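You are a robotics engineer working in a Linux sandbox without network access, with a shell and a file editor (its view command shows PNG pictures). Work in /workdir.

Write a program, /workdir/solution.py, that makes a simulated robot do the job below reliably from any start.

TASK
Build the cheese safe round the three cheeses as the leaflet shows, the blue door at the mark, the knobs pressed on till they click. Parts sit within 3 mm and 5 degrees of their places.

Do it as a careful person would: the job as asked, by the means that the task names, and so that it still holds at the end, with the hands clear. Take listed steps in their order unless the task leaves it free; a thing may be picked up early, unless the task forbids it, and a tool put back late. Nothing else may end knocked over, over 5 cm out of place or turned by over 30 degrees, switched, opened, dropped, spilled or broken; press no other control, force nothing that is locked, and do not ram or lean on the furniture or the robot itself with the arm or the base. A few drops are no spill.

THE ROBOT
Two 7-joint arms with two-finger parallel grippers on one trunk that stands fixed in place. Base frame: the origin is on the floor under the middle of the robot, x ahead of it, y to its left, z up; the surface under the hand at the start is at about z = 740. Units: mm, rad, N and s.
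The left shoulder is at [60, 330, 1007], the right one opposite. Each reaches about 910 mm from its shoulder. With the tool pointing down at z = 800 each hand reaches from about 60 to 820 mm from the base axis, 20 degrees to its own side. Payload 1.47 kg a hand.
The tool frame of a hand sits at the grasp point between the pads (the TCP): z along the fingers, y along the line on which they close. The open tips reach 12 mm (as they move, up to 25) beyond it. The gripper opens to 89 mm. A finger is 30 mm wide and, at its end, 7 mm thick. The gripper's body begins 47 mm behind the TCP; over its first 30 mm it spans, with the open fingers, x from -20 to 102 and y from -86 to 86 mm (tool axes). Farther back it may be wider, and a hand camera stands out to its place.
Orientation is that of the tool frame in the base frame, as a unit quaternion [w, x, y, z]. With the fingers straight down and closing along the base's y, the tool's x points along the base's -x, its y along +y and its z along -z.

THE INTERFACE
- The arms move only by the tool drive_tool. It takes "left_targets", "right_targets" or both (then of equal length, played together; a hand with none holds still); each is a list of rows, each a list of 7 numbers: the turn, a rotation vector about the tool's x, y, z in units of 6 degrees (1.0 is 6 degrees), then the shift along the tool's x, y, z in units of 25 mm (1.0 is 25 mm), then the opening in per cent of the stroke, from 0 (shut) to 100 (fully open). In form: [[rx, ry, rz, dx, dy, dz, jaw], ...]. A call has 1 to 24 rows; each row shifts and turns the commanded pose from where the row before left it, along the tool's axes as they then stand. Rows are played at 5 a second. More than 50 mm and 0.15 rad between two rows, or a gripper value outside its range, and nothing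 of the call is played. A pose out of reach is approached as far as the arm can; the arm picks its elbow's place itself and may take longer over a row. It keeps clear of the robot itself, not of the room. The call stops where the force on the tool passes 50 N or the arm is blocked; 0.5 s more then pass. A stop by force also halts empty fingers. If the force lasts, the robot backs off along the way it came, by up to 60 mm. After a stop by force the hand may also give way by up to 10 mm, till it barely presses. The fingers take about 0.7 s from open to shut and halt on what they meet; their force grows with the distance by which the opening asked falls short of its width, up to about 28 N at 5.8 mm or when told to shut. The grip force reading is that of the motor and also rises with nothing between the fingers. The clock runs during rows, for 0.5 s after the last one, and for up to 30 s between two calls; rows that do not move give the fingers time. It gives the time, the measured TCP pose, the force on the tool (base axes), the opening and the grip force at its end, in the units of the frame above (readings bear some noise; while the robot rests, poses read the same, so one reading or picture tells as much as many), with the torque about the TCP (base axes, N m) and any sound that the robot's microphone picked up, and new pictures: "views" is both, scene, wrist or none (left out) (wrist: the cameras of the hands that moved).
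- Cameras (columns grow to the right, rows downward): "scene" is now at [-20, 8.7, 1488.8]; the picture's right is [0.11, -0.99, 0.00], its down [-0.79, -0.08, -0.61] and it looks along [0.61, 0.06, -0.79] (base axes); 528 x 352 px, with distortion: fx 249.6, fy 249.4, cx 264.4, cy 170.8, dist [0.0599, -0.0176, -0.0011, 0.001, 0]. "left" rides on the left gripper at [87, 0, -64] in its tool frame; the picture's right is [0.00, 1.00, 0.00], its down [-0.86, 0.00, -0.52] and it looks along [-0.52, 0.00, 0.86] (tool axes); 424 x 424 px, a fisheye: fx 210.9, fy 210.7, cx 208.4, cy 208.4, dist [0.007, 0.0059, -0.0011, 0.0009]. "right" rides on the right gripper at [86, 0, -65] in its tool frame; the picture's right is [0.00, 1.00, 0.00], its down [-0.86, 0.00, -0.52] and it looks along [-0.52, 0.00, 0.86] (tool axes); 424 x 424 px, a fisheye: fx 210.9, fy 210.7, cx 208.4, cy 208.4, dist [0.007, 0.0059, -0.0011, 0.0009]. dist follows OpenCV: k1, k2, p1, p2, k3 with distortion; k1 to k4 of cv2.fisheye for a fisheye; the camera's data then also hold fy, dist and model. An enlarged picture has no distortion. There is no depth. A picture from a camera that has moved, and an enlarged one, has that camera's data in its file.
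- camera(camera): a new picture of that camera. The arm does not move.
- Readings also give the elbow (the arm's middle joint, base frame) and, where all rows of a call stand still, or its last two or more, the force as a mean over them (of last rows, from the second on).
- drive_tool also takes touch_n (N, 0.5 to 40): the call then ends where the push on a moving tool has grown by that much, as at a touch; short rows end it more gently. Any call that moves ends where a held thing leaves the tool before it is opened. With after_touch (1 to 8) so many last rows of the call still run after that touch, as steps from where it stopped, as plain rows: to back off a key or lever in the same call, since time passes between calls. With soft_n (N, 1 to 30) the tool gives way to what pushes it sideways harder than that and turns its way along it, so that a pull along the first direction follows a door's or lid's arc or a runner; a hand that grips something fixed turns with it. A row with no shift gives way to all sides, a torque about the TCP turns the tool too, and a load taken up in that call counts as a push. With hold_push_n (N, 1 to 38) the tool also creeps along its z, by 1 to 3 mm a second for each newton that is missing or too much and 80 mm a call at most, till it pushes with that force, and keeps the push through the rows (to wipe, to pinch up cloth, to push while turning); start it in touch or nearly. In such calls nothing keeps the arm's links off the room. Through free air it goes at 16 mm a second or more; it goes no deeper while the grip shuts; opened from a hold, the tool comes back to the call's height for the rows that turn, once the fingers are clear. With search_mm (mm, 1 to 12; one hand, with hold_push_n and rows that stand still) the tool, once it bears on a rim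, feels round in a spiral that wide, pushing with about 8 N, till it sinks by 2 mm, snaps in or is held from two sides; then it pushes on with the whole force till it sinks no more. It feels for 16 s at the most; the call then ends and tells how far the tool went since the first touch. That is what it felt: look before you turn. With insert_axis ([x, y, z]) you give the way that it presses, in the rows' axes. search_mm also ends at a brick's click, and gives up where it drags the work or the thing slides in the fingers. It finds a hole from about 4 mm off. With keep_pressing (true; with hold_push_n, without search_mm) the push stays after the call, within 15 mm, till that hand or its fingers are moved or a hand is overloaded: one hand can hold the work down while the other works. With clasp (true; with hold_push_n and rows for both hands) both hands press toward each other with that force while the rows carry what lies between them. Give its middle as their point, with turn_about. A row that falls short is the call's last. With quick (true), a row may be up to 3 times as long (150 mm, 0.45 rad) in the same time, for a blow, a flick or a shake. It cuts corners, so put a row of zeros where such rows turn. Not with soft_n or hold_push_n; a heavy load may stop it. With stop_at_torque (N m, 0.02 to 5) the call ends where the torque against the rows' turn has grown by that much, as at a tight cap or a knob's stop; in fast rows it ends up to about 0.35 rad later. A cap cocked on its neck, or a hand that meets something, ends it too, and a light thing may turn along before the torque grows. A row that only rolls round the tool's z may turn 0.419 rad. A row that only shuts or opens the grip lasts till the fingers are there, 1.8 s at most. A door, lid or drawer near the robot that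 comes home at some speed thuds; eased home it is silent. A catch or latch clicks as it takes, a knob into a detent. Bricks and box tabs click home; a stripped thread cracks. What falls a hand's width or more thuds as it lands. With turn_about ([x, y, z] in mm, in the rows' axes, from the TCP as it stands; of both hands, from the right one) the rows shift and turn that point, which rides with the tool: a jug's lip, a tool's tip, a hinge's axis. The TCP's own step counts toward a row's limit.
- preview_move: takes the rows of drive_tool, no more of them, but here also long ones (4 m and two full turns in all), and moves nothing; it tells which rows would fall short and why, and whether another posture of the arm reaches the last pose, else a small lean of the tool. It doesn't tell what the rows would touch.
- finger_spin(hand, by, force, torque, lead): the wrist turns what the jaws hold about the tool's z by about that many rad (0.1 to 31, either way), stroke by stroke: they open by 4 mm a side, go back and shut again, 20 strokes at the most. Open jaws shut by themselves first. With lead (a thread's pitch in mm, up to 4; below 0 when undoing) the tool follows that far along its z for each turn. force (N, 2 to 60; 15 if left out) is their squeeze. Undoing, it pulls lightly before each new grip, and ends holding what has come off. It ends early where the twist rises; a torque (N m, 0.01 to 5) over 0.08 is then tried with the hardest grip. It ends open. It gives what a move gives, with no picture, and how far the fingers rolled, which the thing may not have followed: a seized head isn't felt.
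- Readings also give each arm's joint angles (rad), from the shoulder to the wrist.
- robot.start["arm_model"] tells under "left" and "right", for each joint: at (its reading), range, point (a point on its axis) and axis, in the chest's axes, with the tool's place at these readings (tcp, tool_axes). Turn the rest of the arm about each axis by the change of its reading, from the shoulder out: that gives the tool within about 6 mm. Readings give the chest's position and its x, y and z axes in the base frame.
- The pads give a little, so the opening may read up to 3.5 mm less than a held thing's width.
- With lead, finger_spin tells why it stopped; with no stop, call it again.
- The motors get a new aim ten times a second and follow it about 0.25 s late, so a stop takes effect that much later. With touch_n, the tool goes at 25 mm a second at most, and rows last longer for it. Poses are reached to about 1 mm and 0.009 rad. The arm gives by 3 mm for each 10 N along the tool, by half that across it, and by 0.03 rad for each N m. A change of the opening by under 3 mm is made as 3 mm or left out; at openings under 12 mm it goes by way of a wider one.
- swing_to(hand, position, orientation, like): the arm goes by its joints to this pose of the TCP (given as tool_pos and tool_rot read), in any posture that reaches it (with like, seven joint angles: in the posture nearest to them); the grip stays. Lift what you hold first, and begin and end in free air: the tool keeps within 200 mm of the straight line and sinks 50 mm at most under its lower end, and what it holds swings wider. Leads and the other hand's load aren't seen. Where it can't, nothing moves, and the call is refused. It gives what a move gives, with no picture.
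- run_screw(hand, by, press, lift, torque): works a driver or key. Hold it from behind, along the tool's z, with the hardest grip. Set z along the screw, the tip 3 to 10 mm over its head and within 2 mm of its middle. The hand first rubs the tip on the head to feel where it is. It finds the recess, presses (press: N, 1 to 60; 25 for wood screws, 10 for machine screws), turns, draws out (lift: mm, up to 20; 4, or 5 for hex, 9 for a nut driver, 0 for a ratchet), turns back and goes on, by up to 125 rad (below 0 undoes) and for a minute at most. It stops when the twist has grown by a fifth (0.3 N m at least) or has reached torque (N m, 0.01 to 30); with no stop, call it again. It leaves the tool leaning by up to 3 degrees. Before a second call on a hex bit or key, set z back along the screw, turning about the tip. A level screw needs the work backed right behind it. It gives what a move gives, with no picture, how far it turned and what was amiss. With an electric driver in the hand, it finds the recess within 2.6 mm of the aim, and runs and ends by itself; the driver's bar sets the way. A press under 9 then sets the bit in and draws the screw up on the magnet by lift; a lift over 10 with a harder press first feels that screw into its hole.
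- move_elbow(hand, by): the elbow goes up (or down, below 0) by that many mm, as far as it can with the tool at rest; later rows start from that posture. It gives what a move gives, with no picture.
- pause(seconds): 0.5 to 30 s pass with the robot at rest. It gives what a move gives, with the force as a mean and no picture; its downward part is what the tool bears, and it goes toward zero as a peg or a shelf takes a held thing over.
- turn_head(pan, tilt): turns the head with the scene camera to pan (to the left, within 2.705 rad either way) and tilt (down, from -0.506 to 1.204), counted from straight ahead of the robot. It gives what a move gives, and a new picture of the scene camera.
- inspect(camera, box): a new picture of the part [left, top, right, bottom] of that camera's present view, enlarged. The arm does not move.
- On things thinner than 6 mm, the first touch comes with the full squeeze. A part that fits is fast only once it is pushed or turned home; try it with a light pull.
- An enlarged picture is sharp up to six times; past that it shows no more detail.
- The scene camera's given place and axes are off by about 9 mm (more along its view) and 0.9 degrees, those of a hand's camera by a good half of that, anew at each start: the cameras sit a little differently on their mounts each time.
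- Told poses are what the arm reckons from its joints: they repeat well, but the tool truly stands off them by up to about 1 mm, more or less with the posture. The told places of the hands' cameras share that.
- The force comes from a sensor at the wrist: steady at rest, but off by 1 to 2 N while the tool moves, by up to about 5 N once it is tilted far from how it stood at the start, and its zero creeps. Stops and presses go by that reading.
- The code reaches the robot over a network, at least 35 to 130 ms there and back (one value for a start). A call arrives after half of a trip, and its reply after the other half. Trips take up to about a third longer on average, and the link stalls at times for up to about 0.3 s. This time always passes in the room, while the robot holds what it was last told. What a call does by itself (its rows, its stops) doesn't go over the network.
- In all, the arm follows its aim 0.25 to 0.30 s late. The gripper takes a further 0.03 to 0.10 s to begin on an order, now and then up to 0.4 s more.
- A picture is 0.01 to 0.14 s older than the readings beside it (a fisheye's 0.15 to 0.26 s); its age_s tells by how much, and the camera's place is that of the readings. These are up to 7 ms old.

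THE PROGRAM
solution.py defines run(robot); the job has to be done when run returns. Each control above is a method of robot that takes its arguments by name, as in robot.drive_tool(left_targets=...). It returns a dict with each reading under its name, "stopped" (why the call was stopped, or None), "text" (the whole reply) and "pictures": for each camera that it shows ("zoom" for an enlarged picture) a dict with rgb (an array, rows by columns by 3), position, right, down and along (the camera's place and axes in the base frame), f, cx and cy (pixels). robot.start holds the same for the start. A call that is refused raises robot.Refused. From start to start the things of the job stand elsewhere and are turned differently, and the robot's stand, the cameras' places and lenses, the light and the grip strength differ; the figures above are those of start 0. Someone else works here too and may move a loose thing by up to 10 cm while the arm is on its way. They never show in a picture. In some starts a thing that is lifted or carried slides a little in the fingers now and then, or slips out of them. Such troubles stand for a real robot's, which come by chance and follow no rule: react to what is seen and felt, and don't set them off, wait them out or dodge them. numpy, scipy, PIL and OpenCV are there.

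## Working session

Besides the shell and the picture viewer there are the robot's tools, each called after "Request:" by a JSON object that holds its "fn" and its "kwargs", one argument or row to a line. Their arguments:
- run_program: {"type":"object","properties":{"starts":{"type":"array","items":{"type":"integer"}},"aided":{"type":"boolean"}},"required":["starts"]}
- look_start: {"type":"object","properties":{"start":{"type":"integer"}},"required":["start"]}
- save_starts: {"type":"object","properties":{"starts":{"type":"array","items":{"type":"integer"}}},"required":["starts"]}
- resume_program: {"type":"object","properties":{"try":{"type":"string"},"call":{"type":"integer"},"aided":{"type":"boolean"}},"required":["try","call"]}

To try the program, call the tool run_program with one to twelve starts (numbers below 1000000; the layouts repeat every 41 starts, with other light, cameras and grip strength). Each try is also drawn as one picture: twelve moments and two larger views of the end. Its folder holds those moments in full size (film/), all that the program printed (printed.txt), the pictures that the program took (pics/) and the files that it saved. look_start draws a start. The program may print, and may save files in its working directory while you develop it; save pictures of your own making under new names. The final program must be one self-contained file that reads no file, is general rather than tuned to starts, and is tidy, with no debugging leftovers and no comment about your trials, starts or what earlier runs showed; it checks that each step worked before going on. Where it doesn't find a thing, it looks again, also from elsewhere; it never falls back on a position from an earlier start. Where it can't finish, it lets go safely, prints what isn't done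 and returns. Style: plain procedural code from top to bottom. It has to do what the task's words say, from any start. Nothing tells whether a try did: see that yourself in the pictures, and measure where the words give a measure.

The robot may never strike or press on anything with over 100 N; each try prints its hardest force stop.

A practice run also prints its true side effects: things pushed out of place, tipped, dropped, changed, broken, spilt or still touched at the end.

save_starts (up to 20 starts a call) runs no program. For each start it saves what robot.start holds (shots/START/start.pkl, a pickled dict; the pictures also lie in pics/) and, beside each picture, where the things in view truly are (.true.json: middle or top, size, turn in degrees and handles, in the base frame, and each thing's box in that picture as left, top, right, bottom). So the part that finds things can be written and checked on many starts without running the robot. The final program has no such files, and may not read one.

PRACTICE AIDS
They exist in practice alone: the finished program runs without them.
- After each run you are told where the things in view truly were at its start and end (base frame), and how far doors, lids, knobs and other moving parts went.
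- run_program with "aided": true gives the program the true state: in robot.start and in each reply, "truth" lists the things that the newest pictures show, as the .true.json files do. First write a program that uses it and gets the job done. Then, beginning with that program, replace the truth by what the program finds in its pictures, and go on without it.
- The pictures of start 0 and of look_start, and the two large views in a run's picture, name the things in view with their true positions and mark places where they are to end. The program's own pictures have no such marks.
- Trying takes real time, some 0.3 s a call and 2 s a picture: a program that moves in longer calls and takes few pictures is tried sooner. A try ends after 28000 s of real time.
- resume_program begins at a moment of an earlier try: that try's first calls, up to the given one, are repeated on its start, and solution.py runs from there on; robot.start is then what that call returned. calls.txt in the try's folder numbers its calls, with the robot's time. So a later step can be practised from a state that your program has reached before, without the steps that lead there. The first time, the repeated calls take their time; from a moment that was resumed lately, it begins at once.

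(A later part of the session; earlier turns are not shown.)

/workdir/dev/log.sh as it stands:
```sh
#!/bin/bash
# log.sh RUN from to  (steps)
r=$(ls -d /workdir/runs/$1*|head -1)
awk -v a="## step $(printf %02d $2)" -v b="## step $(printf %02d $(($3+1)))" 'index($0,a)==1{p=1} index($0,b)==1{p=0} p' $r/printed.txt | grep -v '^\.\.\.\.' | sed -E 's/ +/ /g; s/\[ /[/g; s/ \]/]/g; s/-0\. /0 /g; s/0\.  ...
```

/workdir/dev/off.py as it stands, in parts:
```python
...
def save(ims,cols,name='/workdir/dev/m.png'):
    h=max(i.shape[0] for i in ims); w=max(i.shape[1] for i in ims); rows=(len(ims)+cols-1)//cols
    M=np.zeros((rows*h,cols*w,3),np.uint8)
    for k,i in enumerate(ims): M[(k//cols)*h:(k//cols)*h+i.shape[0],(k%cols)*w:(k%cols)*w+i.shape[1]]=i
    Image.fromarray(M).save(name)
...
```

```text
.......................................................................................................................................................................................................................................................................................................................................................................................................................................................................................................................................................................................................................................................................................................................................................................................................................................................................................................................................................................................................................................
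.......................................................................................................................................................................................................................................................................................................................................................................................................................................................................................................................................................................................................................................................................................................................................................................................................................................................................................................................................................................................................................................
== end 924.0 real 1639 fitted 16 troubles None

start 25: the program ran to its end; ended at 911 s after 601 calls; force stops 0; side effects: none; picture: runs/044_start25/film.png
truly, at the start (base frame, mm): cheese safe base middle [557.0, 71.0, 757.0], turned -83.0 degrees; small round cheese middle [407.0, -162.0, 758.0], turned 11.0 degrees; small round cheese middle [313.0, -287.0, 758.0], turned -13.0 degrees; small round cheese middle [392.0, -335.0, 758.0], turned -159.0 degrees; grooved post middle [375.0, 405.0, 831.0], turned -92.0 degrees; grooved post middle [373.0, 345.0, 831.0], turned -92.0 degrees; grooved post middle [371.0, 285.0, 831.0], turned 88.0 degrees; grooved post middle [368.0, 225.0, 831.0], turned -2.0 degrees; gauze panel middle [487.0, 362.0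, 810.0], turned -112.0 degrees; gauze panel middle [526.0, 347.0, 810.0], turned -112.0 degrees; gauze panel middle [565.0, 331.0, 810.0], turned -112.0 degrees; sliding door panel middle [606.0, 315.0, 829.0], turned -112.0 degrees; cheese safe roof middle [575.0, -184.0, 757.0], turned 87.0 degrees; post knob middle [403.0, 151.0, 750.0], turned 75.0 degrees; post knob middle [362.0, 136.0, 750.0], turned 66.0 degrees; post knob middle [330.0, -61.0, 750.0], turned -156.0 degrees
truly, at the end (base frame, mm): cheese safe base middle [539.0, 70.0, 757.0], turned -90.0 degrees; small round cheese middle [571.0, 71.0, 788.0], turned 12.0 degrees; small round cheese middle [508.0, 34.0, 788.0], turned -18.0 degrees; small round cheese middle [508.0, 107.0, 788.0], turned -100.0 degrees; grooved post middle [619.0, -10.0, 837.0], turned 90.0 degrees; grooved post middle [459.0, -10.0, 837.0], turned 0.0 degrees; grooved post middle [459.0, 150.0, 837.0], turned -90.0 degrees; gauze panel middle [618.0, 71.0, 834.0], turned -90.0 degrees; gauze panel middle [539.0, -9.0, 834.0], turned 0.0 degrees; gauze panel middle [539.0, 150.0, 834.0], turned 180.0 degrees; sliding door panel middle [459.0, 71.0, 853.0], turned -90.0 degrees; cheese safe roof middle [538.0, 70.0, 917.0], turned -90.0 degrees; post knob middle [455.0, 154.0, 921.0], turned 72.0 degrees; post knob middle [623.0, 154.0, 921.0], turned 68.0 degrees; post knob middle [623.0, -14.0, 921.0], turned -172.0 degrees; post knob middle [455.0, -14.0, 921.0], turned -151.0 degrees
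....................................................................................................................................................................................................................................................................................................................................................................................................................................................................
.......................................................................................................................................................................................................................................................................................................................................................................................................................................................................................................................................................................................................................................................................................................................................................................................................................................................................................................................................................................................................................................
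.......................................................................................................................................................................................................................................................................................................................................................................................................................................................................................................................................................................................................................................................................................................................................................................................................................................................................................................................................................................................................................................
== end 910.8 real 1647 fitted 16 troubles None

start 26: the program ran to its end; ended at 1135 s after 893 calls; force stops 0; side effects: none; picture: runs/044_start26/film.png
truly, at the start (base frame, mm): cheese safe base middle [642.0, 68.0, 757.0], turned 179.0 degrees; small round cheese middle [533.0, -166.0, 758.0], turned -83.0 degrees; small round cheese middle [527.0, -248.0, 758.0], turned 175.0 degrees; small round cheese middle [593.0, -370.0, 758.0], turned -8.0 degrees; grooved post middle [529.0, 433.0, 831.0], turned -112.0 degrees; grooved post middle [506.0, 377.0, 831.0], turned -112.0 degrees; grooved post middle [484.0, 322.0, 831.0], turned 68.0 degrees; grooved post middle [461.0, 266.0, 831.0], turned -22.0 degrees; gauze panel middle [645.0, 449.0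, 810.0], turned -114.0 degrees; gauze panel middle [684.0, 432.0, 810.0], turned -114.0 degrees; gauze panel middle [722.0, 415.0, 810.0], turned -114.0 degrees; sliding door panel middle [762.0, 397.0, 829.0], turned -114.0 degrees; cheese safe roof middle [708.0, -195.0, 757.0], turned 2.0 degrees; post knob middle [487.0, 130.0, 750.0], turned -140.0 degrees; post knob middle [456.0, 185.0, 750.0], turned -172.0 degrees; post knob middle [431.0, 82.0, 750.0], turned -90.0 degrees
truly, at the end (base frame, mm): cheese safe base middle [539.0, 83.0, 757.0], turned -179.0 degrees; small round cheese middle [575.0, 116.0, 788.0], turned -81.0 degrees; small round cheese middle [540.0, 52.0, 788.0], turned 176.0 degrees; small round cheese middle [503.0, 114.0, 788.0], turned -67.0 degrees; grooved post middle [619.0, 4.0, 837.0], turned 90.0 degrees; grooved post middle [618.0, 164.0, 837.0], turned 178.0 degrees; grooved post middle [458.0, 162.0, 837.0], turned -89.0 degrees; grooved post middle [460.0, 2.0, 837.0], turned 1.0 degrees; gauze panel middle [506.0, 555.0, 743.0], turned -114.0 degrees; gauze panel middle [683.0, 432.0, 810.0], turned -114.0 degrees; gauze panel middle [722.0, 415.0, 810.0], turned -114.0 degrees; sliding door panel middle [762.0, 397.0, 829.0], turned -114.0 degrees; cheese safe roof middle [708.0, -195.0, 757.0], turned 2.0 degrees; post knob middle [499.0, -337.0, 750.0], turned -138.0 degrees; post knob middle [673.0, -420.0, 750.0], turned -172.0 degrees; post knob middle [490.0, -109.0, 750.0], turned -106.0 degrees
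....................................................................................................................................................................................................................................................................................................................................................................................................................................................................................................................................................................................................................................................................................................................................................................................................................................................................................................................................................................................................................
.......................................................................................................................................................................................................................................................................................................................................................................................................................................................................................................................................................................................................................................................................................................................................................................................................................................................................................................................................................................................................................................
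== end 1134.5 real 2037 fitted 7 troubles [(365, 'the panel does not go down its grooves'), (509, 'the panel does not go down its grooves'), (547, 'the panel hangs lower than it seemed'), (579, 'the panel hangs lower than it seemed'), (618, 'the panel hangs lower than it seemed'), (648, 'the panel hangs lower than it seemed'), (675, 'the panel hangs lower than it seemed'), (822, 'the panel does not go down its grooves'), (845, 'the panel hangs lower than it seemed'), (885, 'the panel hangs lower than it seemed')]

start 27: the program ran to its end; ended at 945 s after 617 calls; force stops 0; side effects: none; picture: runs/044_start27/film.png
truly, at the start (base frame, mm): cheese safe base middle [643.0, -164.0, 757.0], turned 178.0 degrees; small round cheese middle [450.0, -314.0, 758.0], turned 53.0 degrees; small round cheese middle [533.0, -386.0, 758.0], turned -163.0 degrees; small round cheese middle [490.0, -469.0, 758.0], turned -74.0 degrees; grooved post middle [474.0, 332.0, 831.0], turned -91.0 degrees; grooved post middle [473.0, 272.0, 831.0], turned -91.0 degrees; grooved post middle [471.0, 212.0, 831.0], turned 89.0 degrees; grooved post middle [470.0, 152.0, 831.0], turned -1.0 degrees; gauze panel middle [632.0, 75.0, 810.0], turned -82.0 degrees; gauze panel middle [674.0, 81.0, 810.0], turned -82.0 degrees; gauze panel middle [715.0, 86.0, 810.0], turned -82.0 degrees; sliding door panel middle [759.0, 92.0, 829.0], turned -82.0 degrees; cheese safe roof middle [758.0, -452.0, 757.0], turned 141.0 degrees; post knob middle [553.0, -15.0, 750.0], turned -30.0 degrees; post knob middle [565.0, 100.0, 750.0], turned -157.0 degrees; post knob middle [433.0, -195.0, 750.0], turned 4.0 degrees
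truly, at the end (base frame, mm): cheese safe base middle [500.0, -91.0, 757.0], turned 91.0 degrees; small round cheese middle [532.0, -127.0, 788.0], turned 54.0 degrees; small round cheese middle [532.0, -54.0, 788.0], turned -117.0 degrees; small round cheese middle [469.0, -91.0, 788.0], turned -88.0 degrees; grooved post middle [579.0, -10.0, 837.0], turned 179.0 degrees; grooved post middle [420.0, -172.0, 837.0], turned 0.0 degrees; grooved post middle [418.0, -11.0, 838.0], turned -90.0 degrees; grooved post middle [580.0, -171.0, 838.0], turned 91.0 degrees; gauze panel middle [501.0, -171.0, 834.0], turned 0.0 degrees; gauze panel middle [420.0, -92.0, 834.0], turned 90.0 degrees; sliding door panel middle [579.0, -91.0, 853.0], turned -89.0 degrees; cheese safe roof middle [500.0, -91.0, 917.0], turned 90.0 degrees; post knob middle [414.0, -7.0, 921.0], turned -44.0 degrees; post knob middle [416.0, -176.0, 921.0], turned -158.0 degrees; post knob middle [583.0, -6.0, 921.0], turned -25.0 degrees; post knob middle [585.0, -175.0, 921.0], turned 103.0 degrees
......................................................................................................................................................................................................................................................................................................................................................................................................................................
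.......................................................................................................................................................................................................................................................................................................................................................................................................................................................................................................................................................................................................................................................................................................................................................................................................................................................................................................................................................................................................................................
.......................................................................................................................................................................................................................................................................................................................................................................................................................................................................................................................................................................................................................................................................................................................................................................................................................................................................................................................................................................................................................................
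== end 944.6 real 1669 fitted 16 troubles [(532, 'the knob does not click')]

start 28: the program ran to its end; ended at 893 s after 584 calls; force stops 0; side effects: none; picture: runs/044_start28/film.png
truly, at the start (base frame, mm): cheese safe base middle [604.0, 24.0, 757.0], turned -107.0 degrees; small round cheese middle [401.0, -107.0, 758.0], turned -76.0 degrees; small round cheese middle [359.0, -207.0, 758.0], turned -76.0 degrees; small round cheese middle [395.0, -329.0, 758.0], turned 129.0 degrees; grooved post middle [359.0, 524.0, 831.0], turned -80.0 degrees; grooved post middle [369.0, 465.0, 831.0], turned -80.0 degrees; grooved post middle [379.0, 406.0, 831.0], turned 100.0 degrees; grooved post middle [389.0, 347.0, 831.0], turned 10.0 degrees; gauze panel middle [605.0, 390.0, 810.0], turned -95.0 degrees; gauze panel middle [647.0, 387.0, 810.0], turned -95.0 degrees; gauze panel middle [689.0, 383.0, 810.0], turned -95.0 degrees; sliding door panel middle [733.0, 379.0, 829.0], turned -95.0 degrees; cheese safe roof middle [591.0, -241.0, 757.0], turned -7.0 degrees; post knob middle [535.0, 312.0, 750.0], turned 114.0 degrees; post knob middle [450.0, 184.0, 750.0], turned -90.0 degrees; post knob middle [359.0, 108.0, 750.0], turned 19.0 degrees
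truly, at the end (base frame, mm): cheese safe base middle [549.0, 100.0, 757.0], turned -91.0 degrees; small round cheese middle [582.0, 100.0, 788.0], turned -77.0 degrees; small round cheese middle [519.0, 64.0, 788.0], turned -77.0 degrees; small round cheese middle [518.0, 138.0, 788.0], turned -172.0 degrees; grooved post middle [629.0, 18.0, 837.0], turned 90.0 degrees; grooved post middle [470.0, 180.0, 837.0], turned -92.0 degrees; grooved post middle [469.0, 20.0, 838.0], turned -1.0 degrees; gauze panel middle [629.0, 99.0, 834.0], turned -91.0 degrees; gauze panel middle [549.0, 19.0, 834.0], turned -1.0 degrees; sliding door panel middle [469.0, 100.0, 853.0], turned -90.0 degrees; cheese safe roof middle [550.0, 99.0, 917.0], turned -91.0 degrees; post knob middle [635.0, 183.0, 921.0], turned 113.0 degrees; post knob middle [466.0, 184.0, 921.0], turned -30.0 degrees; post knob middle [633.0, 14.0, 921.0], turned 18.0 degrees; post knob middle [465.0, 16.0, 921.0], turned -97.0 degrees; post holder middle [374.0, 436.0, 752.0], turned -80.0 degrees
....................................................................................................................................................................................................................................................................................................................................................................................................................................................................
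.......................................................................................................................................................................................................................................................................................................................................................................................................................................................................................................................................................................................................................................................................................................................................................................................................................................................................................................................................................................................................................................
.......................................................................................................................................................................................................................................................................................................................................................................................................................................................................................................................................................................................................................................................................................................................................................................................................................................................................................................................................................................................................................................
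== end 893.3 real 1663 fitted 16 troubles None

start 29: the program ran to its end; ended at 1028 s after 624 calls; force stops 0; side effects: none; picture: runs/044_start29/film.png
truly, at the start (base frame, mm): cheese safe base middle [687.0, -25.0, 757.0], turned 7.0 degrees; small round cheese middle [463.0, -98.0, 758.0], turned -62.0 degrees; small round cheese middle [412.0, -215.0, 758.0], turned 155.0 degrees; small round cheese middle [407.0, -374.0, 758.0], turned -80.0 degrees; grooved post middle [412.0, 449.0, 831.0], turned -75.0 degrees; grooved post middle [427.0, 391.0, 831.0], turned -75.0 degrees; grooved post middle [443.0, 333.0, 831.0], turned 105.0 degrees; grooved post middle [459.0, 275.0, 831.0], turned 15.0 degrees; gauze panel middle [612.0, 273.0, 810.0], turned -84.0 degrees; gauze panel middle [653.0, 278.0, 810.0], turned -84.0 degrees; gauze panel middle [695.0, 283.0, 810.0], turned -84.0 degrees; sliding door panel middle [739.0, 288.0, 829.0], turned -84.0 degrees; cheese safe roof middle [611.0, -301.0, 757.0], turned -112.0 degrees; post knob middle [547.0, 172.0, 750.0], turned 166.0 degrees; post knob middle [517.0, 1.0, 750.0], turned -67.0 degrees; post knob middle [513.0, 75.0, 750.0], turned 101.0 degrees
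truly, at the end (base frame, mm): cheese safe base middle [500.0, 29.0, 757.0], turned 7.0 degrees; small round cheese middle [539.0, 2.0, 788.0], turned 162.0 degrees; small round cheese middle [467.0, -6.0, 788.0], turned -73.0 degrees; grooved post middle [588.0, -41.0, 837.0], turned 96.0 degrees; grooved post middle [411.0, 100.0, 837.0], turned -84.0 degrees; grooved post middle [429.0, -59.0, 838.0], turned 7.0 degrees; gauze panel middle [580.0, 39.0, 834.0], turned -83.0 degrees; gauze panel middle [420.0, 20.0, 834.0], turned -84.0 degrees; sliding door panel middle [509.0, -50.0, 853.0], turned -173.0 degrees; cheese safe roof middle [500.0, 29.0, 917.0], turned 6.0 degrees; post knob middle [406.0, 103.0, 921.0], turned 124.0 degrees; post knob middle [574.0, 123.0, 921.0], turned -64.0 degrees; post knob middle [593.0, -44.0, 921.0], turned 107.0 degrees; post knob middle [425.0, -64.0, 921.0], turned -98.0 degrees; post holder middle [435.0, 362.0, 752.0], turned -75.0 degrees
...................................................................................................................................................................................................................................................................................................................................................................................................................................................................
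.......................................................................................................................................................................................................................................................................................................................................................................................................................................................................................................................................................................................................................................................................................................................................................................................................................................................................................................................................................................................................................................
.......................................................................................................................................................................................................................................................................................................................................................................................................................................................................................................................................................................................................................................................................................................................................................................................................................................................................................................................................................................................................................................
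== end 1028.0 real 1814 fitted 16 troubles None

start 30: the program ran to its end; ended at 521 s after 332 calls; force stops 0; side effects: none; picture: runs/044_start30/film.png
truly, at the start (base frame, mm): cheese safe base middle [641.0, 101.0, 757.0], turned -166.0 degrees; small round cheese middle [457.0, -89.0, 758.0], turned -166.0 degrees; small round cheese middle [453.0, -195.0, 758.0], turned -14.0 degrees; small round cheese middle [449.0, -400.0, 758.0], turned 68.0 degrees; grooved post middle [452.0, 414.0, 831.0], turned -90.0 degrees; grooved post middle [452.0, 354.0, 831.0], turned -90.0 degrees; grooved post middle [452.0, 294.0, 831.0], turned 90.0 degrees; grooved post middle [453.0, 234.0, 831.0], turned 0.0 degrees; gauze panel middle [595.0, 357.0, 810.0], turned -70.0 degrees; gauze panel middle [634.0, 371.0, 810.0], turned -70.0 degrees; gauze panel middle [673.0, 386.0, 810.0], turned -70.0 degrees; sliding door panel middle [715.0, 401.0, 829.0], turned -70.0 degrees; cheese safe roof middle [652.0, -286.0, 757.0], turned 131.0 degrees; post knob middle [429.0, 42.0, 750.0], turned 32.0 degrees; post knob middle [394.0, 153.0, 750.0], turned 22.0 degrees; post knob middle [442.0, 100.0, 750.0], turned -159.0 degrees
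truly, at the end (base frame, mm): cheese safe base middle [531.0, 60.0, 757.0], turned -180.0 degrees; small round cheese middle [567.0, 93.0, 788.0], turned -166.0 degrees; small round cheese middle [531.0, 30.0, 788.0], turned -14.0 degrees; small round cheese middle [495.0, 91.0, 788.0], turned 9.0 degrees; grooved post middle [611.0, -19.0, 837.0], turned 91.0 degrees; grooved post middle [531.0, 254.0, 752.0], turned -175.0 degrees; grooved post middle [451.0, -21.0, 837.0], turned 1.0 degrees; grooved post middle [610.0, 140.0, 837.0], turned -180.0 degrees; gauze panel middle [597.0, 358.0, 810.0], turned -70.0 degrees; gauze panel middle [634.0, 371.0, 810.0], turned -70.0 degrees; gauze panel middle [673.0, 386.0, 810.0], turned -70.0 degrees; sliding door panel middle [713.0, 400.0, 829.0], turned -70.0 degrees; cheese safe roof middle [652.0, -286.0, 757.0], turned 131.0 degrees; post knob middle [456.0, -493.0, 750.0], turned 33.0 degrees; post knob middle [527.0, -432.0, 750.0], turned -38.0 degrees; post knob middle [529.0, -142.0, 750.0], turned -174.0 degrees
........................................................................................
.......................................................................................................................................................................................................................................................................................................................................................................................................................................................................................................................................................................................................................................................................................................................................................................................................................................................................................................................................................................................................................................
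.......................................................................................................................................................................................................................................................................................................................................................................................................................................................................................................................................................................................................................................................................................................................................................................................................................................................................................................................................................................................................................................
== end 520.7 real 995 fitted 6 troubles [(201, 'the post slipped out of the fingers'), (257, 'a part is not to be found'), (267, 'a part is not to be found'), (276, 'a part is not to be found'), (285, 'a part is not to be found'), (294, 'a part is not to be found'), (303, 'a part is not to be found'), (312, 'a part is not to be found'), (321, 'a part is not to be found'), (330, 'a part is not to be found')]

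start 31: the program ran to its end; ended at 869 s after 570 calls; force stops 0; side effects: none; picture: runs/044_start31/film.png
truly, at the start (base frame, mm): cheese safe base middle [592.0, -51.0, 757.0], turned 51.0 degrees; small round cheese middle [362.0, -285.0, 758.0], turned -142.0 degrees; small round cheese middle [383.0, -378.0, 758.0], turned 37.0 degrees; small round cheese middle [367.0, -506.0, 758.0], turned 85.0 degrees; grooved post middle [366.0, 416.0, 831.0], turned -65.0 degrees; grooved post middle [391.0, 362.0, 831.0], turned -65.0 degrees; grooved post middle [417.0, 307.0, 831.0], turned 115.0 degrees; grooved post middle [443.0, 253.0, 831.0], turned 25.0 degrees; gauze panel middle [531.0, 292.0, 810.0], turned -101.0 degrees; gauze panel middle [572.0, 284.0, 810.0], turned -101.0 degrees; gauze panel middle [613.0, 276.0, 810.0], turned -101.0 degrees; sliding door panel middle [656.0, 268.0, 829.0], turned -101.0 degrees; cheese safe roof middle [602.0, -419.0, 757.0], turned -166.0 degrees; post knob middle [404.0, 104.0, 750.0], turned 149.0 degrees; post knob middle [384.0, 25.0, 750.0], turned 25.0 degrees; post knob middle [374.0, -47.0, 750.0], turned -61.0 degrees
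truly, at the end (base frame, mm): cheese safe base middle [491.0, 30.0, 757.0], turned 90.0 degrees; small round cheese middle [460.0, 30.0, 788.0], turned -106.0 degrees; small round cheese middle [523.0, -6.0, 788.0], turned 37.0 degrees; small round cheese middle [523.0, 67.0, 788.0], turned 115.0 degrees; grooved post middle [571.0, -50.0, 837.0], turned 90.0 degrees; grooved post middle [571.0, 110.0, 837.0], turned 180.0 degrees; grooved post middle [411.0, 110.0, 837.0], turned -90.0 degrees; grooved post middle [410.0, -50.0, 837.0], turned 0.0 degrees; gauze panel middle [491.0, -50.0, 834.0], turned -180.0 degrees; gauze panel middle [491.0, 110.0, 834.0], turned 180.0 degrees; gauze panel middle [411.0, 30.0, 834.0], turned -90.0 degrees; sliding door panel middle [571.0, 30.0, 853.0], turned -90.0 degrees; cheese safe roof middle [491.0, 30.0, 917.0], turned 90.0 degrees; post knob middle [575.0, -54.0, 921.0], turned 136.0 degrees; post knob middle [575.0, 114.0, 921.0], turned 42.0 degrees; post knob middle [407.0, 114.0, 921.0], turned -76.0 degrees
....................................................................................................................................................................................................................................................................................................................................................................................................................................................................
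.......................................................................................................................................................................................................................................................................................................................................................................................................................................................................................................................................................................................................................................................................................................................................................................................................................................................................................................................................................................................................................................
.......................................................................................................................................................................................................................................................................................................................................................................................................................................................................................................................................................................................................................................................................................................................................................................................................................................................................................................................................................................................................................................
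== end 869.3 real 1552 fitted 16 troubles None
```

```bash
cd /workdir; W=200 dev/log.sh 044_start26 10 10 | grep -v "fit#.*rack" | grep -v " dip " | head -90
```

```text
## step 10 install panel
 [263] grasp cost 4.3 left panel 1 at [645.04 448.75 746.] tilt 0
 [268] fit#278 panel d[-0.28 -0.45 0 0 0 0.14] share 1.00 at [644.19 448.23 746.] -113.7
 [268] fit#279 panel d[-0.25 4.03 0 0 0 -1.7] share 0.35 at [648.27 446.39 746.19] -115.6
 [268] fit#280 panel d[0 1.57 0 0 0 -0.83] share 0.29 at [645.92 447.16 745.93] -114.7
 [271] set_jaw t=488.9 ['left', 0.0] -> pos [644.5 448.1 868.2] F [1.2 -0.2 0.6] w 6.0 g 26.5 
 [275] head#281 panel 1 slid [-0.83 -2.84 0.54 0.41 -0.04 -0.24] merit 0.86 
 [278] edge#282 panel 1 slid [0.04 -2.71 0 -0.38 0 0.16] merit 0.65 
 [280] fit#283 base d[-0.04 -0.07 -0.01 0 0 -0.06] share 0.79 at [537.68 79.46 739.99] 179.2
 [280] fit#284 base d[-0.04 -0.07 -0.01 0 0 -0.06] share 0.79 at [537.68 79.46 739.99] 179.2
 [280] fit#285 base d[0 0 -0.01 0 0 0.] share 0.79 at [537.68 79.46 739.99] 179.2
 [280] fit#286 base d[0.14 3.44 0 0 0 -0.1] share 0.41 at [537.46 64.95 740.] 179.2
 [280] fit#287 base d[-0.03 -0.05 -0.01 0 0 0.03] share 0.40 at [537.49 65.01 739.99] 179.2
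 [280] fit#288 base d[-0.19 -3.51 0 0 0 -0.03] share 0.32 at [537.88 93.89 740.] 179.3
 [280] fit#289 base d[0 -0.01 -0.01 0 0 0.01] share 0.31 at [537.89 93.91 739.99] 179.3
 [280] fit#290 base d[-0.58 -0.19 0 0 0 -0.03] share 0.41 at [527.23 79.57 740.] 179.3
 [280] fit#291 base d[-0.01 0 0 0 0 0.] share 0.41 at [527.24 79.57 740.] 179.3
 [280] fit#292 base d[-10.84 3.32 0 0 0 -0.13] share 0.37 at [537.44 64.93 740.] 179.2
 [280] fit#293 base d[-0.05 -0.07 -0.01 0 0 0.05] share 0.40 at [537.49 65. 739.99] 179.2
 [280] fit#294 base d[-9.62 -2.56 -0.02 0 0 -2.84] share 0.19 at [536.3 92.83 739.98] 176.5
 [280] fit#295 base d[-1.51 -1.09 0.04 0 0 2.8] share 0.33 at [537.87 93.83 740.04] 179.3
 [280] fit#296 base d[0.74 0.09 0.03 0 0 -0.04] share 0.43 at [547.91 79.31 740.03] 179.3
 [280] fit#297 base d[-0.16 0 0.02 0 0 -0.] share 0.43 at [548.07 79.31 740.02] 179.3
 [280] fit#298 base d[8.96 2.03 0 0 0 3.49] share 0.19 at [539.66 66.46 740.] -177.2
 [280] fit#299 base d[2.22 1.29 -0.04 0 0 -3.53] share 0.34 at [537.5 65.07 739.96] 179.3
 [280] fit#300 base d[6.1 9.75 -0.03 0 0 2.79] share 0.29 at [542.42 80.71 739.97] -177.9
 [280] fit#301 base d[4.79 1.08 -0.05 0 0 -2.86] share 0.72 at [537.68 79.46 739.95] 179.2
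 [280] fit#302 post d[-0.25 -0.07 0 0 0 0.17] share 0.94 at [618.46 158.75 770.] 179.5
 [280] fit#303 post d[-0.22 -0.02 0 0 0 0.03] share 0.98 at [616.36 -1.87 770.] 89.6
 mouth [-0.05 -0.27 130 0 0 -0.01] half 73.31
 [282] settle t=507.0 ['left'] -> pos [612.9 86.4 1031.8] F [0.7 0 -0.2] w 6.0 g 27.4 miss [0.5 0.02 0.17] rot [-0.13 0.08 0.15]
 [288] edge#304 panel 1 slid [0.1 0.37 0 -0.28 0 0.04] merit 0.72 
 [289] settle t=512.7 ['left'] -> pos [613.4 84.9 1031.6] F [0.3 -0.3 -0.6] w 6.0 g 27.0 miss [-0.39 0.06 0.42] rot [0.07 0.08 0.]
 [300] settle t=522.4 ['left'] -> pos [613.9 88.2 1021.3] F [0.6 -0.2 -0.5] w 6.0 g 27.1 miss [0.35 -0.24 0.19] rot [-0.01 -0.01 0.01]
 [306] edge#305 panel 1 slid [0.06 -0.36 0 0.06 0 0.03] merit 0.63 
 [307] settle t=528.1 ['left'] -> pos [613. 88.5 1021.5] F [0.2 -0.1 -0.3] w 6.0 g 27.1 miss [-0.46 0.05 0.14] rot [0.13 0.07 -0.02]
 [313] edge#306 panel 1 slid [0.31 0.19 0 -0.01 0 -0.] merit 0.69 
 [315] settle t=534.7 ['left'] -> pos [614.3 89.7 1021.1] F [0.5 -0.4 0.2] w 6.0 g 27.0 miss [-0.04 0.13 -0.15] rot [-0.36 -0.42 0.16]
 [322] edge#307 panel 1 slid [0.11 -0.06 0 0.13 0 -0.06] merit 0.68 
 [323] settle t=541.5 ['left'] -> pos [613.1 88.4 1021.5] F [0.3 -0.2 0.1] w 6.0 g 27.7 miss [-0.35 -0.24 0.22] rot [0.16 0.15 -0.12]
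 [330] edge#308 panel 1 slid [0.38 -0.07 0 -0.04 0 0.04] merit 0.67 
 [338] settle t=554.3 ['left'] -> pos [613.6 89.2 1021.9] F [0.4 -0.1 0.3] w 6.0 g 27.0 miss [-0.04 0.28 -0.34] rot [0.2 0.07 -0.16]
 [345] edge#309 panel 1 slid [0.11 0.08 0 -0.01 0 -0.05] merit 0.59 
 [353] settle t=567.1 ['left'] -> pos [612.5 89.7 1020.7] F [0.6 -0.2 -0.5] w 6.0 g 26.4 miss [0.14 0.71 0.76] rot [-0.37 -0.02 0.23]
 [365] lower t=583.1 ['left', 12.0] -> 30.57 pos [613. 79.3 923.3] F [1.5 -0.1 1.1] w 6.0 g 27.1 
!! [365] t=583.1 TROUBLE ('the panel does not go down its grooves',) in slide_home < put_panel < install < persist < persist < build
 [368] head#310 panel 1 slid [-1.48 1.53 3.5 0.53 0.11 -0.23] merit 0.94 
 [371] edge#311 panel 1 slid [0.09 -1.42 0 0.06 0 0.1] merit 0.45 
 [373] fit#312 base d[0.32 0.32 0.03 0 0 -0.01] share 0.79 at [537.36 79.14 740.03] 179.2
 [373] fit#313 base d[0.32 0.32 0.03 0 0 -0.01] share 0.79 at [537.36 79.14 740.03] 179.2
 [373] fit#314 base d[0 0 0.03 0 0 -0.] share 0.79 at [537.36 79.14 740.03] 179.2
 [373] fit#315 base d[0.45 3.92 0 0 0 -0.01] share 0.38 at [537.18 64.55 740.] 179.2
 [373] fit#316 base d[0.01 0.02 0 0 0 -0.01] share 0.39 at [537.16 64.53 740.] 179.2
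 [373] fit#317 base d[0.13 -3.2 0 0 0 0.02] share 0.34 at [537.59 93.65 740.] 179.3
 [373] fit#318 base d[0.01 0.02 -0.01 0 0 -0.01] share 0.34 at [537.58 93.63 739.99] 179.2
 [373] fit#319 base d[-0.26 0.16 0.02 0 0 -0.02] share 0.40 at [526.94 79.29 740.02] 179.2
 [373] fit#320 base d[-0.02 0 0.02 0 0 0.] share 0.40 at [526.96 79.29 740.02] 179.2
 [373] fit#321 base d[-10.53 3.78 0.01 0 0 -0.02] share 0.38 at [537.16 64.53 740.01] 179.2
 [373] fit#322 base d[0 -0.04 0.01 0 0 -0.02] share 0.39 at [537.16 64.57 740.01] 179.2
 [373] fit#323 base d[-8.77 -2.44 -0.01 0 0 -2.64] share 0.18 at [535.48 92.78 739.99] 176.6
 [373] fit#324 base d[-2.03 -1.07 0.03 0 0 2.64] share 0.35 at [537.58 93.72 740.03] 179.2
 [373] fit#325 base d[4.17 0.47 0.02 0 0 -0.02] share 0.43 at [544.51 79.04 740.02] 179.2
 [373] fit#326 base d[0.27 0 0.02 0 0 0.02] share 0.45 at [544.24 79.05 740.02] 179.2
 [373] fit#327 base d[9.08 2.23 0 0 0 3.33] share 0.20 at [539.57 66.35 740.] -177.4
 [373] fit#328 base d[2.41 1.57 -0.05 0 0 -3.27] share 0.34 at [537.24 64.67 739.95] 179.3
 [373] fit#329 base d[7.81 9.88 -0.01 0 0 3.25] share 0.27 at [540.74 80.68 739.99] -177.5
 [373] fit#330 base d[3.45 1.39 0 0 0 -3.27] share 0.67 at [537.35 79.14 740.] 179.2
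 [373] fit#331 post d[0 0.08 0 0 0 -0.54] share 0.95 at [618.14 158.35 770.] 179.0
 [373] fit#332 post d[0.21 0.03 0 0 0 0.48] share 0.98 at [616. -1.98 770.] 90.0
 mouth [-0.12 -0.34 130 0 0 -0.02] half 73.17
 [376] settle t=597.6 ['left'] -> pos [612.7 84.8 1035.6] F [0.9 0.4 -0.1] w 6.0 g 27.3 miss [-0.22 -0.31 -0.29] rot [-0.04 0.29 -0.02]
 [386] edge#333 panel 1 slid [0.13 0.2 0 0.18 0 0.23] merit 0.62 
 [388] settle t=607.8 ['left'] -> pos [613.6 86.3 1036.6] F [0.5 0.6 -0.2] w 6.0 g 26.8 miss [0.49 0.31 -0.7] rot [-0.43 -0.29 -0.3]
 [398] edge#334 panel 1 slid [-0.09 -0.03 0 0 0 0.23] merit 0.66 
 [404] settle t=621.5 ['left'] -> pos [611.6 83.9 1035.1] F [0.6 -0.4 0.] w 6.0 g 27.4 miss [-0.44 -0.25 0.21] rot [0.16 0.28 0.]
 [416] settle t=632.0 ['left'] -> pos [611.6 88.6 1024.8] F [0.7 -0.7 -0.4] w 6.0 g 27.4 miss [0.47 -0.2 -0.33] rot [0.16 -0.38 0.01]
 [425] edge#335 panel 1 slid [0.06 0.02 0 -0.17 0 -0.3] merit 0.61 
 [430] settle t=644.0 ['left'] -> pos [611. 89.1 1024.5] F [0.7 -0.1 -0.5] w 6.0 g 27.0 miss [-0.06 0.26 0.13] rot [0.07 -0.3 0.3]
 [439] edge#336 panel 1 slid [0.36 -0.11 0 -0.04 0 0.21] merit 0.78 
 [447] settle t=658.6 ['left'] -> pos [612.7 88.1 1025.] F [0.7 0 -0.4] w 6.0 g 26.9 miss [0.11 -0.41 0.28] rot [0.01 0.19 -0.23]
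 [457] edge#337 panel 1 slid [0.13 0.14 0 -0.64 0 -0.26] merit 0.62 
 [463] settle t=672.5 ['left'] -> pos [611.6 88.4 1025.2] F [1. 0.3 0.1] w 6.0 g 27.1 miss [0.42 0.1 0.18] rot [-0.22 0.27 0.17]
 [473] edge#338 panel 1 slid [0.23 -0.14 0 -0.06 0 -0.1] merit 0.67 
 [474] settle t=681.7 ['left'] -> pos [612.2 88.4 1025.1] F [0.5 0.8 -0.2] w 6.0 g 27.5 miss [-0.47 -0.17 -0.17] rot [0.36 -0.05 -0.31]
 [484] edge#339 panel 1 slid [-0.12 0.06 0 0.13 0 0.08] merit 0.65 
 [485] settle t=690.9 ['left'] -> pos [610.8 88.7 1024.7] F [0.8 -0.1 0.4] w 6.0 g 27.0 miss [0.07 0.34 0.36] rot [-0.22 0.03 0.27]
 [495] edge#340 panel 1 slid [0.02 0.14 0 -0.19 0 -0.03] merit 0.73 
 [496] settle t=700.1 ['left'] -> pos [611.6 90.1 1025.3] F [0.7 -0.1 0.] w 6.0 g 26.8 miss [-0.04 -0.02 -0.25] rot [0.07 0.03 0.13]
 [509] lower t=717.8 ['left', 12.0] -> 18.14 pos [613.1 75.3 914.4] F [2.9 -2.3 -2.5] w 6.0 g 27.0 
!! [509] t=717.8 TROUBLE ('the panel does not go down its grooves',) in slide_home < put_panel < install < persist < persist < build
```

```bash
cd /workdir && grep -E "adjust" runs/044_start26/printed.txt | cut -c1-220; W=200 dev/log.sh 044_start26 5 9 | grep -v "fit#.*rack" | grep -vE "share 0\.[0-5]" | head -70
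```

```text
  [21] adjust t=37.4 ['right', 0.0] -> True pos [608.7  51.  985.1] F [ 0.3 -0.4  0. ] w 88.8 g 0.0 [ 0.4  -2.22 -0.62  0.36 -0.17  0.02] [642.91  68.69] 178.89
  [21] adjust t=37.4 ['scene', 1.0] -> True [ 1.89 -0.23 19.91 -1.05  0.78  0.18] [642.91  68.69] 178.89
  [21] adjust t=37.4 ['scene', 1.0] -> True [ 1.88 -0.21 19.9  -1.05  0.78  0.18] [642.91  68.69] 178.89
  [163] adjust t=308.4 ['left', 0.0] -> True pos [531.4  85.5 985.1] F [0.1 0.  0. ] w 42.4 g 0.0 [-4.94  3.63  0.44  0.16 -0.13 -0.03] [537.69  79.43] 179.25
## step 05 install cheese
 [132] grasp cost 4.0 right cheese 3 at [594. -372. 740.] tilt 0
 [135] fit#125 cheese d[0.83 0.68 -0.02 0 0 0.] share 0.95 at [594.83 -369.82 739.98] 0.0
 [138] set_jaw t=264.8 ['right', 0.0] -> pos [593.8 -369.4 768.7] F [-0.5 -0.2 0.4] w 49.2 g 27.4 
 [142] hand#126 cheese 3 slid [-1.44 -0.13 0.75 -0.62 0 0.03] merit 0.81 
 [144] fit#127 base d[-0.02 0.03 -0.27 -0.05 0.04 -0.03] share 0.99 at [540.56 80.37 739.73] 179.5
 [144] fit#128 base d[-0.03 0.03 -0.27 -0.05 0.04 -0.03] share 0.99 at [540.56 80.37 739.73] 179.5
 [144] fit#129 base d[0 0 -0.27 -0.05 0.04 0.] share 1.00 at [540.56 80.37 739.73] 179.5
 [145] settle t=275.3 ['right'] -> pos [505.5 111.2 807.7] F [-0.1 -0.1 -0.4] w 49.2 g 27.5 miss [-0.55 0.2 0.74] rot [-0.13 -0.07 -0.01]
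 [146] lower t=277.0 ['right', 4.0] -> -0.34 pos [505.4 112.2 799.1] F [-0.3 0 0.2] w 49.2 g 27.1 
 [147] set_jaw t=278.1 ['right', 68.0] -> pos [505.4 112.1 799.1] F [-0.7 -0.2 0.1] w 68.0 g 0.0 
== 05: call 148 t=279.4 real 470 q [0.24 0.79 0.75]
## step 06 install post
 [148] grasp cost 4.1 left post 1 at [529.73 433.17 764.] tilt 0
 [154] fit#133 base d[-0.37 1.3 3.96 -0.17 -0.03 -0.71] share 1.00 at [531.48 79.34 738.64] 179.3
 [154] fit#134 base d[-0.91 0.03 -1.36 -0.17 -0.03 -0.71] share 1.00 at [531.48 79.34 738.64] 179.3
 [157] fit#142 base d[-2.54 -0.73 4.09 -0.05 -0.23 -0.72] share 1.00 at [534.69 74.01 738.77] 179.3
 [157] fit#143 base d[-1.13 -0.64 -1.23 -0.04 -0.23 -0.72] share 1.00 at [534.69 74.01 738.77] 179.3
 [157] fit#144 base d[0.28 -0.56 -6.54 -0.05 -0.23 -0.72] share 1.00 at [534.69 74.01 738.77] 179.3
 [160] fit#151 base d[-1.14 0.59 3.79 0.1 -0.16 -0.71] share 1.00 at [539.92 73.71 738.43] 179.3
 [160] fit#152 base d[-0.36 -0.34 -1.57 0.1 -0.16 -0.71] share 1.00 at [539.92 73.71 738.43] 179.3
 [160] fit#153 base d[0.42 -1.28 -6.93 0.1 -0.16 -0.71] share 1.00 at [539.92 73.71 738.43] 179.3
 [163] fit#160 base d[-1.8 -0.42 4.26 0.28 -0.03 -0.71] share 1.00 at [543.78 78.44 738.96] 179.3
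 [163] fit#161 base d[-1.22 0.93 -1.04 0.28 -0.03 -0.71] share 1.00 at [543.78 78.44 738.96] 179.3
 [163] fit#162 base d[-0.63 2.29 -6.33 0.28 -0.03 -0.71] share 1.00 at [543.78 78.44 738.97] 179.3
 [163] fit#163 base d[-0.05 3.64 -11.63 0.28 -0.03 -0.71] share 1.00 at [543.78 78.43 738.97] 179.3
 [163] adjust t=308.4 ['left', 0.0] -> True pos [531.4 85.5 985.1] F [0.1 0 0.] w 42.4 g 0.0 [-4.94 3.63 0.44 0.16 -0.13 -0.03] [537.69 79.43] 179.25
 [168] fit#169 post d[-0.28 -0.33 0 0 0 0.11] share 1.00 at [527.76 432.17 764.] -111.9
 [171] set_jaw t=321.0 ['left', 0.0] -> pos [527.7 432.4 880.4] F [0 -0.4 0.7] w 24.0 g 28.3 
 [176] hand#170 post 1 slid [-0.06 0.4 0.58 -0.32 0.28 0.1] merit 0.99 
 [178] fit#171 base d[-0.11 -0.11 -0.05 0 -0.01 -0.05] share 1.00 at [537.8 79.54 739.95] 179.2
 [178] fit#172 base d[-0.11 -0.11 -0.04 0 -0.01 -0.05] share 1.00 at [537.8 79.54 739.96] 179.2
 [178] fit#173 base d[0 0 -0.04 0 -0.01 -0.] share 1.00 at [537.8 79.54 739.96] 179.2
 [179] settle t=339.2 ['left'] -> pos [617.7 -1.9 906.9] F [-0.2 -0.5 0.6] w 24.0 g 27.7 miss [0.43 -0.43 0.08] rot [0.26 0.15 0.08]
 [180] lower t=341.1 ['left', 8.0] -> -0.28 pos [617.9 -1.9 886.7] F [-1.3 1.1 5.2] w 24.0 g 28.2 
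 [181] set_jaw t=342.6 ['left', 42.0] -> pos [617.8 -1.8 886.7] F [0.2 0.1 0.1] w 42.0 g 0.1 
 [184] fit#174 post d[-0.04 0.26 0 0 0 0.29] share 0.97 at [616.42 -1.6 770.] 89.5
== 06: call 184 t=345.2 real 562 q [0.42 0.67 0.19]
## step 07 install post
 [184] grasp cost 2.8 left post 4 at [460.52 264.9 764.] tilt 0
 [189] fit#194 post d[-0.03 -0.29 0 0 0 0.08] share 0.84 at [460.13 265.87 764.] -112.0
 [189] grasp cost 0.9 left post 2 at [505.42 376.96 764.] tilt 0
 [194] fit#214 post d[-0.24 -0.21 0 0 0 -0.37] share 1.00 at [505.37 376.84 764.] -112.3
 [197] set_jaw t=365.8 ['left', 0.0] -> pos [505.9 376.2 879.6] F [0.4 -0.2 0.1] w 24.0 g 28.2 
 [201] hand#215 post 2 slid [-0.96 -0.11 0.44 -0.04 -0.01 -0.17] merit 0.91 
 [203] fit#216 base d[-0.03 -0.01 -0.04 0.01 0 0.02] share 1.00 at [537.83 79.56 739.96] 179.2
 [203] fit#217 base d[-0.03 -0.01 -0.04 0.01 0 0.02] share 1.00 at [537.83 79.55 739.96] 179.2
 [203] fit#218 base d[0 0 -0.04 0.01 0 -0.] share 1.00 at [537.84 79.56 739.96] 179.2
 [204] settle t=380.7 ['left'] -> pos [618.9 157.3 905.7] F [0.6 -0.3 -0.4] w 24.0 g 28.4 miss [-0.43 -0.59 0.33] rot [-0.28 0.06 0.04]
 [205] lower t=382.6 ['left', 8.0] -> 0.07 pos [619.2 158.1 886.1] F [-1.1 0.5 5.4] w 24.0 g 28.1 
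 [206] set_jaw t=384.3 ['left', 42.0] -> pos [619. 158.1 886.1] F [0.6 -0.4 0.1] w 42.0 g 0.1 
 [209] fit#219 post d[0.53 -0.29 0 0 0 0.11] share 0.97 at [618.39 158.76 770.] 179.3
== 07: call 209 t=386.9 real 626 q [0.34 0.4 -0.04]
## step 08 install post
 [209] grasp cost 2.1 left post 3 at [483.07 320.88 764.] tilt 0
 [214] fit#239 post d[-0.03 -0.12 0 0 0 0.27] share 0.94 at [482.37 320.93 764.] -111.8
 [214] grasp cost 1.0 left post 4 at [459.63 265.41 764.] tilt 0
 [219] fit#243 post d[-0.02 -0.23 0 0 0 0.01] share 1.00 at [459.9 265.73 764.] -112.0
 [222] set_jaw t=404.9 ['left', 0.0] -> pos [459.9 265.8 880.2] F [1.2 -0.1 0.1] w 24.0 g 27.6 
 [226] hand#244 post 4 slid [6.15 0.55 2.42 -0.04 -2.06 0.15] merit 0.63 
 [228] fit#245 base d[0.31 -0.3 -0.01 0 0 0.14] share 1.00 at [537.53 79.86 739.99] 179.4
 [228] fit#246 base d[0.31 -0.3 -0.01 0 0 0.14] share 1.00 at [537.53 79.86 739.99] 179.4
 [228] fit#247 base d[0 0 -0.01 0 0 -0.] share 1.00 at [537.53 79.86 739.99] 179.4
 [232] settle t=421.4 ['left'] -> pos [455.3 8.4 908.5] F [1.4 -0.9 18.1] w 24.0 g 27.4 miss [-0.5 0.26 -0.17] rot [-0.68 -0.76 -0.08]
 [233] drive_tool t=423.0 stopped=stopped in row 5 (left hand): the force on the tool changed by as much as was asked; the commanded pose now lies on the row's line, as far along as th []
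 [233] lower t=423.0 ['left', 8.0] -> 8.11 pos [454. 8.4 896.5] F [-0.1 -0.6 -0.7] w 24.0 g 27.4 
 [236] hand#248 post 4 slid [-3.85 0.94 -8.71 0.5 -1.85 0.27] merit 0.92 
 [237] settle t=431.4 ['left'] -> pos [458. 3. 900.7] F [0.6 -0.8 -0.6] w 24.0 g 27.9 miss [-0.32 -0.58 -0.72] rot [0.1 0.11 0.14]
 [238] drive_tool t=433.7 stopped=stopped in row 7 (left hand): the force on the tool changed by as much as was asked; the commanded pose now lies on the row's line, as far along as th []
 [238] lower t=433.7 ['left', 8.0] -> -0.58 pos [458. 2.9 879.4] F [0.9 -0.2 0.3] w 24.0 g 28.1 
```

```bash
cd /workdir && cat dev/low.py; python - <<'E'
from PIL import Image
r='/workdir/runs/044_start26/'
ims=[Image.open(r+f'fit{n}.jpg') for n in (281,282,283,304)]
w=max(i.width for i in ims); h=max(i.height for i in ims)
M=Image.new('RGB',(2*w,2*h))
for k,i in enumerate(ims): M.paste(i,((k%2)*w,(k//2)*h))
M=M.resize((1500,int(1500*M.height/M.width))); M.save('/workdir/dev/m.png'); print(M.size)
E
```

```text
exec(open('/workdir/dev/off.py').read())
import re
ims=[]
for a in sys.argv[1:]:
    m=re.match(r'(\d+)s(\d+)@(\d+)(\w*)',a); r=f'/workdir/runs/0{m[1]}_start{m[2]}'
    L=[l for l in open(r+'/printed.txt') if l.strip().startswith(f'[{m[3]}]') and '#' in l and m[4] in l.replace(' ','')]
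    def val(l): return float(re.search(r'(share|merit) ([\d.-]+)',l)[2])
    l=max(L,key=val) if m[4] else L[0]; print(a,re.sub(' +',' ',l.strip())[:150])
    im=np.array(Image.open(f"{r}/fit{int(re.search(r'#(\d+)',l)[1]):03d}.jpg")); im=cv2.resize(im,None,fx=530/im.shape[0],fy=530/im.shape[0],interpolation=cv2.INTER_AREA)[:,:640]
    ims.append(im)
save(ims,3)
(1500, 1204)
```

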